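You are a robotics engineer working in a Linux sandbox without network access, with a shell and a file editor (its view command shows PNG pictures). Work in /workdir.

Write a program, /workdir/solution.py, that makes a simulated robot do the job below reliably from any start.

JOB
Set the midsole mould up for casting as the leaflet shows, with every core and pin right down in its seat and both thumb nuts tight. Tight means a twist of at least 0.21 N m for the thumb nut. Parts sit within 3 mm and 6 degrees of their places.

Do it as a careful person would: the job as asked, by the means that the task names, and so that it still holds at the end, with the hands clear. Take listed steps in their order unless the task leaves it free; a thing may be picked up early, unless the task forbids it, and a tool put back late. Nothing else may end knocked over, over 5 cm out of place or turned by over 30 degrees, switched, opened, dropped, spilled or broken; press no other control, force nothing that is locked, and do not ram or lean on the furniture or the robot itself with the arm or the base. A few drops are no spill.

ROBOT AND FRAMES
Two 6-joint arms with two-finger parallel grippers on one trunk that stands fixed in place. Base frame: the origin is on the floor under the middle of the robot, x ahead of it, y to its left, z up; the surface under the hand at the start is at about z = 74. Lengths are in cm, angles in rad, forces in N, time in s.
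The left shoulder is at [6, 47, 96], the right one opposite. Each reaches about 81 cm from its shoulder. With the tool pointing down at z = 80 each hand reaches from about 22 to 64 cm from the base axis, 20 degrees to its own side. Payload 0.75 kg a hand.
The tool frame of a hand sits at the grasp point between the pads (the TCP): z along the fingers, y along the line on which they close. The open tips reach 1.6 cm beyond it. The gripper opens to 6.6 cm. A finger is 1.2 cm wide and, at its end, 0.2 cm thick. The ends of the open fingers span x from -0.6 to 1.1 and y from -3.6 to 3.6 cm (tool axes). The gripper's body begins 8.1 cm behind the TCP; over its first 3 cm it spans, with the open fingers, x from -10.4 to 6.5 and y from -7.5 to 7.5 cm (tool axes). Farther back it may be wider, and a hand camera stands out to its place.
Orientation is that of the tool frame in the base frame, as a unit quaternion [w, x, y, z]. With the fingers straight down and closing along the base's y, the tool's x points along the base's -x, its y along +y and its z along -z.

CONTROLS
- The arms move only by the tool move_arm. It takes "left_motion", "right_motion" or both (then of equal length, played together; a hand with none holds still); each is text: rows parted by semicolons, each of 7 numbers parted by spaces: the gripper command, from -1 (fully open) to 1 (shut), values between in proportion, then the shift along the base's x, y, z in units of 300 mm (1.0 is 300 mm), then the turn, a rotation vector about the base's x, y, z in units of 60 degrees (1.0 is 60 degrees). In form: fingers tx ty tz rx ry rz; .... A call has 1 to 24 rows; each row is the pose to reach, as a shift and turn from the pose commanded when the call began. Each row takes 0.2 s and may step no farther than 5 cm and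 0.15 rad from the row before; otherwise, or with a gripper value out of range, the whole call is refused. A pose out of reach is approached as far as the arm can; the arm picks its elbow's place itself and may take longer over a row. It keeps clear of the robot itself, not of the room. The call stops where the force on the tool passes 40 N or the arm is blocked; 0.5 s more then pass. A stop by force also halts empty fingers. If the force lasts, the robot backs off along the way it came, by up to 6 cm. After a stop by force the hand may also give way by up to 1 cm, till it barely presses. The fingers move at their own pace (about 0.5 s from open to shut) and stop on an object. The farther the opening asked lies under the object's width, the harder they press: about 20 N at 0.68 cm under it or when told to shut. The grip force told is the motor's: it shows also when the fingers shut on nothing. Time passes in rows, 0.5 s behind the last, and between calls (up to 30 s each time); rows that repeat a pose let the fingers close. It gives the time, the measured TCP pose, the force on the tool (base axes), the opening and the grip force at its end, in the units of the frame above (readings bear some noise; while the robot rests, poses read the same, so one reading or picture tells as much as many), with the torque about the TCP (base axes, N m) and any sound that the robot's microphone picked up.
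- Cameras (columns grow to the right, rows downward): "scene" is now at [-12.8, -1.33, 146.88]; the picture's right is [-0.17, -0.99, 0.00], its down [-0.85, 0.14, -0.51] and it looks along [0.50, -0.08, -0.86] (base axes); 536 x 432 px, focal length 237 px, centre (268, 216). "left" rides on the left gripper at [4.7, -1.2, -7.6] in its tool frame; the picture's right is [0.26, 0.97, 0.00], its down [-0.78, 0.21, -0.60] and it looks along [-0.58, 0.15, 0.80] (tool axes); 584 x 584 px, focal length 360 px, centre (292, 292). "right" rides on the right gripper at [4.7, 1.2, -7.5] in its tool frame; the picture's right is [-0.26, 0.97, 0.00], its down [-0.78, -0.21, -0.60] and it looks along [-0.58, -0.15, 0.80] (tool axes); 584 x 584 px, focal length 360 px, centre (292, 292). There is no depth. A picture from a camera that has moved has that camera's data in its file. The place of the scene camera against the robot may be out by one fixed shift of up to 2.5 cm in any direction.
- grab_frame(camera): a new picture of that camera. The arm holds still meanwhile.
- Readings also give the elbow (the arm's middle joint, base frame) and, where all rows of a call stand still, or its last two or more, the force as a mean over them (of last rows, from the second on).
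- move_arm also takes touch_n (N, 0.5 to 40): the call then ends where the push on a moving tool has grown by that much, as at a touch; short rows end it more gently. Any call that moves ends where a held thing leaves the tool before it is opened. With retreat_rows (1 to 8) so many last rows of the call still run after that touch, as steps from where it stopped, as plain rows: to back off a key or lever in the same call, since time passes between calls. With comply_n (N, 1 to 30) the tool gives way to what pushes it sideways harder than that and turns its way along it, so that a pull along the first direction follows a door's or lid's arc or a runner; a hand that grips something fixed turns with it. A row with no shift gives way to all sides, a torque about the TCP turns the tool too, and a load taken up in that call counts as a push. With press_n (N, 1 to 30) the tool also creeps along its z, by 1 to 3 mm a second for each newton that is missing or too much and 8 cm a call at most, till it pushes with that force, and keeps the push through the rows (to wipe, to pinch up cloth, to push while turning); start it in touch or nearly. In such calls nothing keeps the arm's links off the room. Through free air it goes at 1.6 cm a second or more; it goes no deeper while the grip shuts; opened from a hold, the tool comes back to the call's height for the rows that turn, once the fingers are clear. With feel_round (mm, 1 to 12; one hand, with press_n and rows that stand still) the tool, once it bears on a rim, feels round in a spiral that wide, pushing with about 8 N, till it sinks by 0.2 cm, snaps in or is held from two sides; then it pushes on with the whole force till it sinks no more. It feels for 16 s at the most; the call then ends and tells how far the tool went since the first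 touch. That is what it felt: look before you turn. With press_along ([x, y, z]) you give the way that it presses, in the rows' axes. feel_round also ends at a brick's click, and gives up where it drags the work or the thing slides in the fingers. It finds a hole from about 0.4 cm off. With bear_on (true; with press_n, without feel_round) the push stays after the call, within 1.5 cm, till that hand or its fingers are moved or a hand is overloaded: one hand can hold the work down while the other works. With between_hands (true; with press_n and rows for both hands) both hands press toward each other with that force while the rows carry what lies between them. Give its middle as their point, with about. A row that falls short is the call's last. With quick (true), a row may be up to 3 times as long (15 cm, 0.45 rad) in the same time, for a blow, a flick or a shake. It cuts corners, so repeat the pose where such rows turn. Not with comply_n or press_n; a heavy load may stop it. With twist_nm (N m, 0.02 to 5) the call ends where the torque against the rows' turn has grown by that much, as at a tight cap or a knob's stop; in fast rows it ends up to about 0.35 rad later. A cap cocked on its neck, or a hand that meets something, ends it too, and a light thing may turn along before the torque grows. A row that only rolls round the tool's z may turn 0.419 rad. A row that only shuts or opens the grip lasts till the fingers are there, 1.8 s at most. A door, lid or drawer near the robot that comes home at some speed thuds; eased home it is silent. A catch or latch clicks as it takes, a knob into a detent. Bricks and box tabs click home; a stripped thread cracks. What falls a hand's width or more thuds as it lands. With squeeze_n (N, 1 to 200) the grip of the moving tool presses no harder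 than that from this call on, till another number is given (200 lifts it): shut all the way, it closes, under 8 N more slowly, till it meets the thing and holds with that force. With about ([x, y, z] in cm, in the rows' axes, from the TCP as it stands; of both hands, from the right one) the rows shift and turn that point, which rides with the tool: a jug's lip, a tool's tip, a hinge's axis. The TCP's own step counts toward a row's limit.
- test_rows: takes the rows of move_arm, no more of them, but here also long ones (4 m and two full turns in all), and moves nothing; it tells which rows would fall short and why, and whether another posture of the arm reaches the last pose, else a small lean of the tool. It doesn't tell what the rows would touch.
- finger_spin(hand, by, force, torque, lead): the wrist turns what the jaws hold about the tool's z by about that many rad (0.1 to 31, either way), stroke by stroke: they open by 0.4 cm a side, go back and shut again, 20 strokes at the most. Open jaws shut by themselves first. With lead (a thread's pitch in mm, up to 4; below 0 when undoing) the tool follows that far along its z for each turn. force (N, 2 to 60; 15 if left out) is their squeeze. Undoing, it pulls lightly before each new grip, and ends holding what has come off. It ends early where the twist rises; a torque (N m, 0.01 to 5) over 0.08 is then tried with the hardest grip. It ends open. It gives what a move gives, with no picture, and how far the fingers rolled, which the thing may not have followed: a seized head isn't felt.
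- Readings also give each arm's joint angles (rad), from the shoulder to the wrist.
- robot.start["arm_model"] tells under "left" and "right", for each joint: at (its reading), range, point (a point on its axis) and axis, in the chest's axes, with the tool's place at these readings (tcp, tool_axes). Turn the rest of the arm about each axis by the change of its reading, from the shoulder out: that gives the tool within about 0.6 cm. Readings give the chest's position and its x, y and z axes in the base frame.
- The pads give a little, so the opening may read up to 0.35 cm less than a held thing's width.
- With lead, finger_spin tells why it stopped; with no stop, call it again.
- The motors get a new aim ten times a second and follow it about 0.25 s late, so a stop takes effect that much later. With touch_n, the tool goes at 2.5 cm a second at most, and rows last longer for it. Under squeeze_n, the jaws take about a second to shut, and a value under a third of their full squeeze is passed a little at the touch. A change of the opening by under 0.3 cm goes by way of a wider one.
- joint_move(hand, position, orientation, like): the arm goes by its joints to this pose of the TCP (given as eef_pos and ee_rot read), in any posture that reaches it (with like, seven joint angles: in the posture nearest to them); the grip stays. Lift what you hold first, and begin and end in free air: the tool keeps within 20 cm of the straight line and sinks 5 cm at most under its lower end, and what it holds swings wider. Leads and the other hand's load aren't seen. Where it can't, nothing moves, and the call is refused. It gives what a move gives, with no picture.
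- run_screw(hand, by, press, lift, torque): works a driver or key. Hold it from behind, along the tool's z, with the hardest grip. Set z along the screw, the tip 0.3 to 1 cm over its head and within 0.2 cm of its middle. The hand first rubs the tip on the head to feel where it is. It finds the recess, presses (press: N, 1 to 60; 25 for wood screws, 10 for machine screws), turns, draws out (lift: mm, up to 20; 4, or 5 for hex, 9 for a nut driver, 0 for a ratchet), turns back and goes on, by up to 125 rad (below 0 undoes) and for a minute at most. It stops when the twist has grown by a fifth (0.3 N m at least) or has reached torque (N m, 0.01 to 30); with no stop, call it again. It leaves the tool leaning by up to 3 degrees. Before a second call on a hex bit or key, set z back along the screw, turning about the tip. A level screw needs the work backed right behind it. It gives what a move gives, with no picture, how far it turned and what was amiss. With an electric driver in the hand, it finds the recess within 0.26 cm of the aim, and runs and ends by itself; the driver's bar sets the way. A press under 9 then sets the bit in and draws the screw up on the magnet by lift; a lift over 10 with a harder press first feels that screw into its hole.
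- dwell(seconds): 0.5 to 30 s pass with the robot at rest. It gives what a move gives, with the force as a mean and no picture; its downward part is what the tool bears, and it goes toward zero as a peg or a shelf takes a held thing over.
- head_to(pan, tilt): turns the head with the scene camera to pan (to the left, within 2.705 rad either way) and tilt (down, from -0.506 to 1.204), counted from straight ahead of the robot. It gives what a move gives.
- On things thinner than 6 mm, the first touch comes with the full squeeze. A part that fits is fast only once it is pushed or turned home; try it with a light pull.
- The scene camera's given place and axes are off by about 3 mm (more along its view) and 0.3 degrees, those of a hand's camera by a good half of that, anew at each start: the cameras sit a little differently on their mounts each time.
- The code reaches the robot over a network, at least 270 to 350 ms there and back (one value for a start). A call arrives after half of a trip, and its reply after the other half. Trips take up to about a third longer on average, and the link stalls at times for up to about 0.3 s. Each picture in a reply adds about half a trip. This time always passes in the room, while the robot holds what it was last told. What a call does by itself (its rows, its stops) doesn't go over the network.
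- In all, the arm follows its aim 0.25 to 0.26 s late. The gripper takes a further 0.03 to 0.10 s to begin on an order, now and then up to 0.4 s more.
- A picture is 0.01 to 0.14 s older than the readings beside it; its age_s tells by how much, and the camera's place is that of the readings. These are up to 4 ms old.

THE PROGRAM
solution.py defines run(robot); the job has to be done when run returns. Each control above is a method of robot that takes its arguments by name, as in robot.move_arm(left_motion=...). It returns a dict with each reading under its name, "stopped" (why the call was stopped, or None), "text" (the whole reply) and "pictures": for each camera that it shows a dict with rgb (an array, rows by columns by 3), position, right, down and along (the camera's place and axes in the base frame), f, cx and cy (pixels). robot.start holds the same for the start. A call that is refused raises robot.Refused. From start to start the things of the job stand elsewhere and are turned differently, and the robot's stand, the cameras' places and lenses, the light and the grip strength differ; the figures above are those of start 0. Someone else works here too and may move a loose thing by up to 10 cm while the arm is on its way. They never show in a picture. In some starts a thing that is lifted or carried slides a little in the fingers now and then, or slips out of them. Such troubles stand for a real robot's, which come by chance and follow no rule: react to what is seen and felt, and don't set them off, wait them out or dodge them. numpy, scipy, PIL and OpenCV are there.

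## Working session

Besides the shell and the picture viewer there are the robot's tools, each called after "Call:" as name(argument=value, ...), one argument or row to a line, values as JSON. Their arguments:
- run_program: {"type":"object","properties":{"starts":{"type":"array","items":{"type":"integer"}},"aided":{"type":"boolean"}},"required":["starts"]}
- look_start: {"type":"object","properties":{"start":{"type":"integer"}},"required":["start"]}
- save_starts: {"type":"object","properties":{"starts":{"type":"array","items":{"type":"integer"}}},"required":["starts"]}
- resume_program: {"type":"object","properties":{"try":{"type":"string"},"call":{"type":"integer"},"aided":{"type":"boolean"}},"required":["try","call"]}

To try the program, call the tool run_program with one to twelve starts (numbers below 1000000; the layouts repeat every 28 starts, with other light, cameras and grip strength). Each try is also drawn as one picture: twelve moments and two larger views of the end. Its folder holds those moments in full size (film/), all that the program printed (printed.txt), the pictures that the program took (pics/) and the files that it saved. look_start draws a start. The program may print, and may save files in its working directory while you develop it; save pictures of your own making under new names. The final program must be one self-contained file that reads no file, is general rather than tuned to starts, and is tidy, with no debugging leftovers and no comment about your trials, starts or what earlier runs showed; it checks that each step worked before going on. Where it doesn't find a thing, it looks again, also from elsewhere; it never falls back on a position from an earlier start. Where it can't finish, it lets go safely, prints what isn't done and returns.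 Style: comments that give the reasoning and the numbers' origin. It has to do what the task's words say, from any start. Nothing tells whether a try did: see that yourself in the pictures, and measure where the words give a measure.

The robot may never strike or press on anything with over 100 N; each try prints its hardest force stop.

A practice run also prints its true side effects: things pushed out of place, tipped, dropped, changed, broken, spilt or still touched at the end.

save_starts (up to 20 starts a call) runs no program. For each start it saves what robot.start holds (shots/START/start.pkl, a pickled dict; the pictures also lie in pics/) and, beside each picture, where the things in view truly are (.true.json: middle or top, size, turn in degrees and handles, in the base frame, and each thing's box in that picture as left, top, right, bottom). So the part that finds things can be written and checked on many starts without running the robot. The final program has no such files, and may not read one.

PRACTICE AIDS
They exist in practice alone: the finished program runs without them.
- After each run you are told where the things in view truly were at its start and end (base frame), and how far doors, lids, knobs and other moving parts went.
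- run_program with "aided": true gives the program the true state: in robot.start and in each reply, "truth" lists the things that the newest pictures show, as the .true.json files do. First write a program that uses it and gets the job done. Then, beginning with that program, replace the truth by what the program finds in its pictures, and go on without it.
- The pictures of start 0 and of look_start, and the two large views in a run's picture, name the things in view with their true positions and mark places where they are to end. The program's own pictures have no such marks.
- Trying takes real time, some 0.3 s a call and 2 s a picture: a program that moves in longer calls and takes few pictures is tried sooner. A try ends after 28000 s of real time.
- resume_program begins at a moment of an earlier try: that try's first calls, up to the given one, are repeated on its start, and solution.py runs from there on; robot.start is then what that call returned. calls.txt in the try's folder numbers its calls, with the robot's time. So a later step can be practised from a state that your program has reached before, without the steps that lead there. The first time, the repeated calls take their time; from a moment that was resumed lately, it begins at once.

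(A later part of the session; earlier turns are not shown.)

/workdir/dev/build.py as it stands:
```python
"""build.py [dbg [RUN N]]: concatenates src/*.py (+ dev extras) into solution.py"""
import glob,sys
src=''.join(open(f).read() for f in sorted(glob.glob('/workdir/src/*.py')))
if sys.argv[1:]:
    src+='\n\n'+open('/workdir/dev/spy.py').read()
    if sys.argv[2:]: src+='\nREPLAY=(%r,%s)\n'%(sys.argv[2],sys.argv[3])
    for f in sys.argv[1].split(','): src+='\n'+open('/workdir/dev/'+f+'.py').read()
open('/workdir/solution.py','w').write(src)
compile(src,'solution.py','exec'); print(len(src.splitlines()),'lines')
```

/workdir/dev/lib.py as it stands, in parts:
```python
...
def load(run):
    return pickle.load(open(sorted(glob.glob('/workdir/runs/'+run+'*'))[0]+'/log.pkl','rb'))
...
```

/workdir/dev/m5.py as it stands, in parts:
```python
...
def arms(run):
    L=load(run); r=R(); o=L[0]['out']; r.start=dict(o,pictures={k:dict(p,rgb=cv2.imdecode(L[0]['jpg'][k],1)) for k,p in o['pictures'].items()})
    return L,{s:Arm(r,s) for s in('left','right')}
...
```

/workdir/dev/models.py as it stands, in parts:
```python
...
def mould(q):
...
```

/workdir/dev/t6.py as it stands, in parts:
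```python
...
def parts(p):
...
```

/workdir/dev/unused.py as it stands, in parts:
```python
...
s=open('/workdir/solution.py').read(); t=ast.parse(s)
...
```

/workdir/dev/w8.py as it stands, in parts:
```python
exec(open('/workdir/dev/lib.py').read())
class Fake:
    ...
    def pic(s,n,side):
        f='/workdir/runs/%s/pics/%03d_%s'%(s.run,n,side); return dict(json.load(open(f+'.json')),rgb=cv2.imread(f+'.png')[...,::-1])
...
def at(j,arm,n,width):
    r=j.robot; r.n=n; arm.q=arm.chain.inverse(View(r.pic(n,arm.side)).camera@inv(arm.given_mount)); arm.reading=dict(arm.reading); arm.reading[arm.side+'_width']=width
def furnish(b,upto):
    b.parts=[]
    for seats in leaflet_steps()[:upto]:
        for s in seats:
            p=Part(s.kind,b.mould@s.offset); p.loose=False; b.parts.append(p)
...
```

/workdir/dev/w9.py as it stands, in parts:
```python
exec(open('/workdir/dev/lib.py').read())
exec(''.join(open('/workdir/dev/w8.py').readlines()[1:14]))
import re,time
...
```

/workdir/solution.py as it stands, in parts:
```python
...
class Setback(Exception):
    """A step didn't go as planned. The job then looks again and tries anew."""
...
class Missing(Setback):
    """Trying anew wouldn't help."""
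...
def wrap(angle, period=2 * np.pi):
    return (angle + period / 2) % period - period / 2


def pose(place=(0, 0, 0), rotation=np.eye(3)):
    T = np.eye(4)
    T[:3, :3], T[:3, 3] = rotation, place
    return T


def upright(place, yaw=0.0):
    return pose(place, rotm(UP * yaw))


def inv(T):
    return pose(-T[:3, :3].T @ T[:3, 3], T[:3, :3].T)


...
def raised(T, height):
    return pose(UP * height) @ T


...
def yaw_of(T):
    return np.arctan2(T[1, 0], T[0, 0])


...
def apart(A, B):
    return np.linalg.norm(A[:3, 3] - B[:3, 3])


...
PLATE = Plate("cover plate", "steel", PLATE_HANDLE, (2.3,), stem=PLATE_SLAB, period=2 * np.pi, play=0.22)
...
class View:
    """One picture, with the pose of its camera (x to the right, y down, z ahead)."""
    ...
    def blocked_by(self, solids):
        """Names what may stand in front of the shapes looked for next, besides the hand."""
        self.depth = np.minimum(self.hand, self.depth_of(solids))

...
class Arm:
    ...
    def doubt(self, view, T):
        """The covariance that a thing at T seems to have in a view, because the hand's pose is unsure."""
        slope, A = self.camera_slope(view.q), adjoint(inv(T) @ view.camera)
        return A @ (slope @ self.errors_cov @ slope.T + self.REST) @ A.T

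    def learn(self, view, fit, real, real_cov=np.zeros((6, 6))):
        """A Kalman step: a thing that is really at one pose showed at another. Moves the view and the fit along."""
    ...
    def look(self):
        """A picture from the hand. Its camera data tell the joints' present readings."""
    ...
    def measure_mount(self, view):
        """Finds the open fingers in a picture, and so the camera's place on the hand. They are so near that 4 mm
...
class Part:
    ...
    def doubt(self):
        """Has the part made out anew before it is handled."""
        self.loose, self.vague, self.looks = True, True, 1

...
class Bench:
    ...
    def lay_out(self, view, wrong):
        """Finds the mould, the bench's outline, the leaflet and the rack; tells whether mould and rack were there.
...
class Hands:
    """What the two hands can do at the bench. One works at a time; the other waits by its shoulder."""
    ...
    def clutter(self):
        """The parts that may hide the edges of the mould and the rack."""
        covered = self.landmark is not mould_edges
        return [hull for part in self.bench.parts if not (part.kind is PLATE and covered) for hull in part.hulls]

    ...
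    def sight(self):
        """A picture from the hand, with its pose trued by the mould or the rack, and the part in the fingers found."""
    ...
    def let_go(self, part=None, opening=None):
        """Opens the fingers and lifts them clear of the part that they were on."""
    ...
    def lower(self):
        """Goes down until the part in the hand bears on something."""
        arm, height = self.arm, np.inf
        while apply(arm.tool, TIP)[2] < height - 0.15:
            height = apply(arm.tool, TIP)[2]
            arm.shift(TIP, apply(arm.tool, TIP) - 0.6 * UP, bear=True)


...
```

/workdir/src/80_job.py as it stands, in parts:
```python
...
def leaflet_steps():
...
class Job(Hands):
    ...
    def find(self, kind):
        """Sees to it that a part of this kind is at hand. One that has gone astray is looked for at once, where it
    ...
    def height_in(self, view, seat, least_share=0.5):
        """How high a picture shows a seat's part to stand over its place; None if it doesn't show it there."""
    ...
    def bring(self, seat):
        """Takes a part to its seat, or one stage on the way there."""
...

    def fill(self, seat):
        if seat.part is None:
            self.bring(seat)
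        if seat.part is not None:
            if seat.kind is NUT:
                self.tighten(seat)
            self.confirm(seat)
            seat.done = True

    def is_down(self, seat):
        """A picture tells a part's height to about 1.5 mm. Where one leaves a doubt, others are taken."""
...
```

```bash
cd /workdir; python3 - <<'E'
p='src/80_job.py'; s=open(p).read()
old='''    def fill(self, seat):
        if seat.part is None:
            self.bring(seat)
'''
new='''    def see_plate_home(self, seat):
        """A plate that was let go on the guide pins, or slipped out over them, may have dropped home by itself."""
        for part in self.bench.parts:
            if part.kind is PLATE and apart(part.T, self.bench.mould) < 4:
                seat.part = part
                if self.is_down(seat):
                    part.loose, part.vague, self.landmark = False, False, PLATE.edges
                else:
                    seat.part = None

    def fill(self, seat):
        if seat.kind is PLATE and self.landmark is mould_edges:
            self.see_plate_home(seat)
        if seat.part is None:
            self.bring(seat)
'''
assert old in s
open(p,'w').write(s.replace(old,new))
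E
grep -n "def apart" -A3 src/*.py; python3 dev/build.py; python3 dev/unused.py; awk 'length>120' solution.py; cp solution.py old/final047.py
cat > /tmp/t5.py <<'E'
exec(open('/workdir/dev/lib.py').read())
exec(''.join(open('/workdir/dev/w8.py').readlines()[1:14]))
r=Fake('046_start556',556); j=Job(r); b=j.bench
b.lay_out(View(r.pic(5,'scene')),[])
if abs(wrap(yaw_of(b.mould)+np.pi/2))>1: b.mould=b.mould@upright((0,0,0),np.pi)
arm=j.arm=j.arms[0]; good=0
for n in (8,10,13):
    at(j,arm,n,6.59); v=arm.look()
    if not arm.mounted: arm.measure_mount(v)
    v.blocked_by(j.clutter()); f=v.find(j.landmark,b.mould,arm.doubt(v,b.mould),0.03 if good else 0.14); good+=1
    print(n,round(f.share,2),round(f.count)); arm.learn(v,f,b.mould)
furnish(b,4); seat=leaflet_steps()[4][0]
for up in (1.4,2.4):
    p=Part(PLATE,raised(b.mould,up)); p.yaw_doubt=0.1; b.parts.append(p); seat.part=p; print(apart(p.T,b.mould))
    at(j,arm,353,2.4); print(up,j.height_in(j.sight(),seat,0.3),j.seen[:3,3]); b.parts.remove(p)
E
timeout 40 python3 /tmp/t5.py
```

```text
src/00_head.py:111:def apart(A, B):
src/00_head.py-112-    return np.linalg.norm(A[:3, 3] - B[:3, 3])
src/00_head.py-113-
src/00_head.py-114-
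2561 lines
[('_', 673)]
undefined []
8 0.99 364
10 1.0 321
13 0.99 296
1.4000000000000057
1.4 -0.15367922965224068 [0. 0. 0.]
2.4000000000000057
2.4 -0.15367922965224068 [0. 0. 0.]
```

```bash
cd /workdir; cp old/final047.py solution.py; cat >> solution.py <<'E'


# ---- practice only: forces the plate's "doesn't go in"
_insert, _home, _steps = Hands.insert, Job.see_plate_home, leaflet_steps
def leaflet_steps():
    return _steps()[3:5]
def insert(self, goal, depth):
    arm = self.arm
    if arm.load.kind is not PLATE:
        return _insert(self, goal, depth)
    if self.bench.mould[0, 3] < 46:
        _insert(self, goal, depth)
        arm.held = inv(arm.tool) @ raised(arm.tool @ arm.held, 1.3)
        print("mode: dropped home; overloaded", arm.overloaded)
    else:
        _insert(self, goal @ pose((0.9, 0, 2.4)), 0.2)
        print("mode: hanging; overloaded", arm.overloaded)
    self.lower()
    self.let_go(arm.load)
    self.forced = True
    raise Setback("forced")
def home(self, seat):
    _home(self, seat)
    print("home?", seat.part is not None, [(inv(self.bench.mould) @ p.T)[:3, 3].round(2) for p in self.bench.parts if p.kind is PLATE])
    if getattr(self, "forced", False) and seat.part is None:
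        raise Missing("end of test")
Hands.insert, Job.see_plate_home = insert, home
E
python3 -m py_compile solution.py
```

```text
(no output)
```

Call:
run_program(
  starts=[556,555],
  aided=true,
)

```text
start 556: the program ran to its end; ended at 556 s after 219 calls; force stops 0; side effects: none; picture: runs/048_start556/film.png
truly, at the start (base frame, cm): core pin middle [41.8, -32.2, 76.0], turned -90.0 degrees; core pin middle [46.2, -32.2, 76.0], turned -90.0 degrees; core pin middle [41.8, -36.0, 76.0], turned -90.0 degrees; core pin middle [46.2, -36.0, 76.0], turned -90.0 degrees; sprue bush middle [30.7, -47.9, 75.1], turned 124.0 degrees; guide pin middle [46.2, -39.8, 77.0], turned -90.0 degrees; guide pin middle [41.8, -43.6, 77.0], turned -90.0 degrees; guide pin middle [46.2, -43.6, 77.0], turned -90.0 degrees; heel core middle [31.5, -8.1, 75.1], turned -99.0 degrees; ball core middle [29.1, -27.1, 75.1], turned -65.0 degrees; arch core middle [34.6, -42.4, 74.6], turned -69.0 degrees; cover plate middle [28.4, 9.2, 75.6], turned -85.0 degrees; thumb nut middle [51.9, 14.6, 74.7], turned 161.0 degrees; thumb nut middle [49.6, 22.6, 74.7], turned 149.0 degrees; leaflet middle [68.9, -1.4, 87.3], turned -87.0 degrees
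truly, at the end (base frame, cm): core pin middle [46.2, -36.0, 76.0], turned -90.0 degrees; sprue bush middle [30.7, -47.9, 75.1], turned 124.0 degrees; heel core middle [31.5, -8.1, 75.1], turned -99.0 degrees; ball core middle [29.1, -27.1, 75.1], turned -65.0 degrees; arch core middle [34.6, -42.4, 74.6], turned -69.0 degrees; cover plate middle [42.9, -7.2, 81.4], turned -85.0 degrees; thumb nut middle [51.9, 14.6, 74.7], turned 161.0 degrees; thumb nut middle [49.6, 22.6, 74.7], turned 149.0 degrees; right outsole middle [47.5, 66.5, 75.5], turned -93.0 degrees
home? False [array([-16.3 , -15.28,  -3.8 ])]
the cover plate doesn't go in
home? False [array([0.25, 0.5 , 3.03])]
the cover plate isn't where it was
home? False []
the cover plate can't be gripped where it lies
home? False [array([-7.75, 20.62, -3.8 ])]
the cover plate can't be gripped where it lies
home? False [array([-10.84,  20.34,  -3.31])]
the cover plate can't be gripped where it lies
home? False [array([-10.65,  20.27,  -3.19])]
the cover plate can't be gripped where it lies
home? False [array([-10.  ,  20.21,  -3.21])]
the cover plate can't be gripped where it lies
home? False [array([-8.29, 20.11, -3.13])]
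the cover plate can't be gripped where it lies
home? False [array([-6.85, 19.97, -3.08])]
the cover plate can't be gripped where it lies
home? False [array([-6.34, 20.26, -2.41])]
the cover plate can't be gripped where it lies
home? False [array([-6.8 , 20.39, -2.63])]
the cover plate can't be gripped where it lies
home? False [array([-7.13, 20.45, -2.66])]
the cover plate can't be gripped where it lies
home? False [array([-6.61, 20.4 , -2.8 ])]
the cover plate can't be gripped where it lies
home? False [array([-6.62, 20.42, -2.65])]
the cover plate can't be gripped where it lies
home? False [array([-6.76, 20.4 , -2.59])]
the cover plate can't be gripped where it lies
home? False [array([-6.95, 20.41, -2.58])]
the cover plate can't be gripped where it lies
Gave up: the cover plate couldn't be seated
Not done: cover plate

start 555: the program ran to its end; ended at 530 s after 212 calls; force stops 0; side effects: none; picture: runs/048_start555/film.png
truly, at the start (base frame, cm): core pin middle [46.8, -28.4, 76.0], turned -90.0 degrees; core pin middle [46.8, -32.2, 76.0], turned -90.0 degrees; core pin middle [51.2, -32.2, 76.0], turned -90.0 degrees; core pin middle [46.8, -36.0, 76.0], turned -90.0 degrees; core pin middle [51.2, -36.0, 76.0], turned -90.0 degrees; sprue bush middle [42.7, -41.1, 75.1], turned 155.0 degrees; guide pin middle [51.2, -39.8, 77.0], turned -90.0 degrees; guide pin middle [46.8, -43.6, 77.0], turned -90.0 degrees; guide pin middle [51.2, -43.6, 77.0], turned -90.0 degrees; heel core middle [34.6, -20.1, 75.1], turned 37.0 degrees; ball core middle [34.1, -29.0, 75.1], turned -125.0 degrees; arch core middle [43.5, -29.3, 74.6], turned -104.0 degrees; cover plate middle [33.8, -1.6, 75.6], turned -96.0 degrees; thumb nut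 middle [45.2, 20.9, 74.7], turned 110.0 degrees; thumb nut middle [57.7, 20.2, 74.7], turned -10.0 degrees; leaflet middle [69.7, -4.8, 87.3], turned -91.0 degrees
truly, at the end (base frame, cm): core pin middle [51.2, -32.2, 76.0], turned -90.0 degrees; core pin middle [46.8, -36.0, 76.0], turned -90.0 degrees; core pin middle [51.2, -36.0, 76.0], turned -90.0 degrees; sprue bush middle [42.7, -41.1, 75.1], turned 155.0 degrees; heel core middle [34.6, -20.1, 75.1], turned 37.0 degrees; ball core middle [34.1, -29.0, 75.1], turned -125.0 degrees; arch core middle [43.5, -29.3, 74.6], turned -104.0 degrees; cover plate middle [48.8, -8.1, 82.0], turned -92.0 degrees; thumb nut middle [45.2, 20.9, 74.7], turned 110.0 degrees; thumb nut middle [57.7, 20.2, 74.7], turned -10.0 degrees; right outsole middle [52.5, 66.5, 75.5], turned -93.0 degrees
home? False [array([ -5.44, -14.79,  -3.8 ])]
the cover plate doesn't go in
home? False [array([0.83, 0.41, 2.61])]
the cover plate isn't where it was
home? False []
the cover plate can't be gripped where it lies
home? False [array([ 7.09, 16.27, -3.8 ])]
the cover plate can't be gripped where it lies
home? False [array([ 5.97, 16.35, -3.43])]
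the cover plate can't be gripped where it lies
home? False [array([ 5.89, 16.35, -3.44])]
the cover plate can't be gripped where it lies
home? False [array([ 1.95, 16.02, -2.18])]
the cover plate can't be gripped where it lies
home? False [array([ 1.95, 16.07, -2.16])]
the cover plate can't be gripped where it lies
home? False [array([ 1.87, 16.09, -2.16])]
the cover plate can't be gripped where it lies
home? False [array([ 1.94, 16.1 , -2.18])]
the cover plate can't be gripped where it lies
home? False [array([ 1.91, 16.05, -2.11])]
the cover plate can't be gripped where it lies
home? False [array([ 1.93, 16.09, -2.03])]
the cover plate can't be gripped where it lies
home? False [array([ 2.01, 16.09, -1.86])]
the cover plate can't be gripped where it lies
home? False [array([ 2.07, 16.11, -1.82])]
the cover plate can't be gripped where it lies
home? False [array([ 2.17, 16.04, -1.65])]
the cover plate can't be gripped where it lies
home? False [array([ 2.19, 16.04, -1.65])]
the cover plate can't be gripped where it lies
Gave up: the cover plate couldn't be seated
Not done: cover plate
```

```bash
cd /workdir; cp old/final045.py solution.py; d=$(ls -d runs/047_*); echo $d; for x in $d; do ls $x/pics/*.png | tail -6; done
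```

```text
ls: cannot access 'runs/047_*': No such file or directory
```

```bash
cd /workdir; cp old/src045/*.py src/; python3 dev/build.py; cmp solution.py old/final045.py && cmp solution.py runs/046_start565/solution.py && echo "identical to the file of run 046"; md5sum solution.py; python3 -m py_compile solution.py; awk 'length>120' solution.py; grep -n -i "practice\|debug\|truth\|trial\|earlier run\|start [0-9]\|open(\|pickle\|see_plate_home" solution.py; tail -18 solution.py
```

```text
2549 lines
identical to the file of run 046
abe9e14621c462c6ef911728b17fbbf7  solution.py
                    if isinstance(setback, Lost):
                        self.last_seen = setback.place
                    self.recover()


def run(robot):
    job = Job(robot)
    try:
        job.work()
    except (Setback, robot.Refused) as setback:
        print("Gave up:", setback)
        job.recover()
    left = [seat.kind.name for seats in job.steps for seat in seats if not seat.done]
    if left:
        print("Not done:", ", ".join(left))
    for arm in job.arms:
        with suppress(Setback, robot.Refused):
            job.park(arm)
```

```bash
cd /workdir && md5sum solution.py old/final045.py && python3 -c "import ast;ast.parse(open('solution.py').read());print('parses')" && wc -l solution.py
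```

```text
abe9e14621c462c6ef911728b17fbbf7  solution.py
abe9e14621c462c6ef911728b17fbbf7  old/final045.py
parses
2549 solution.py
```

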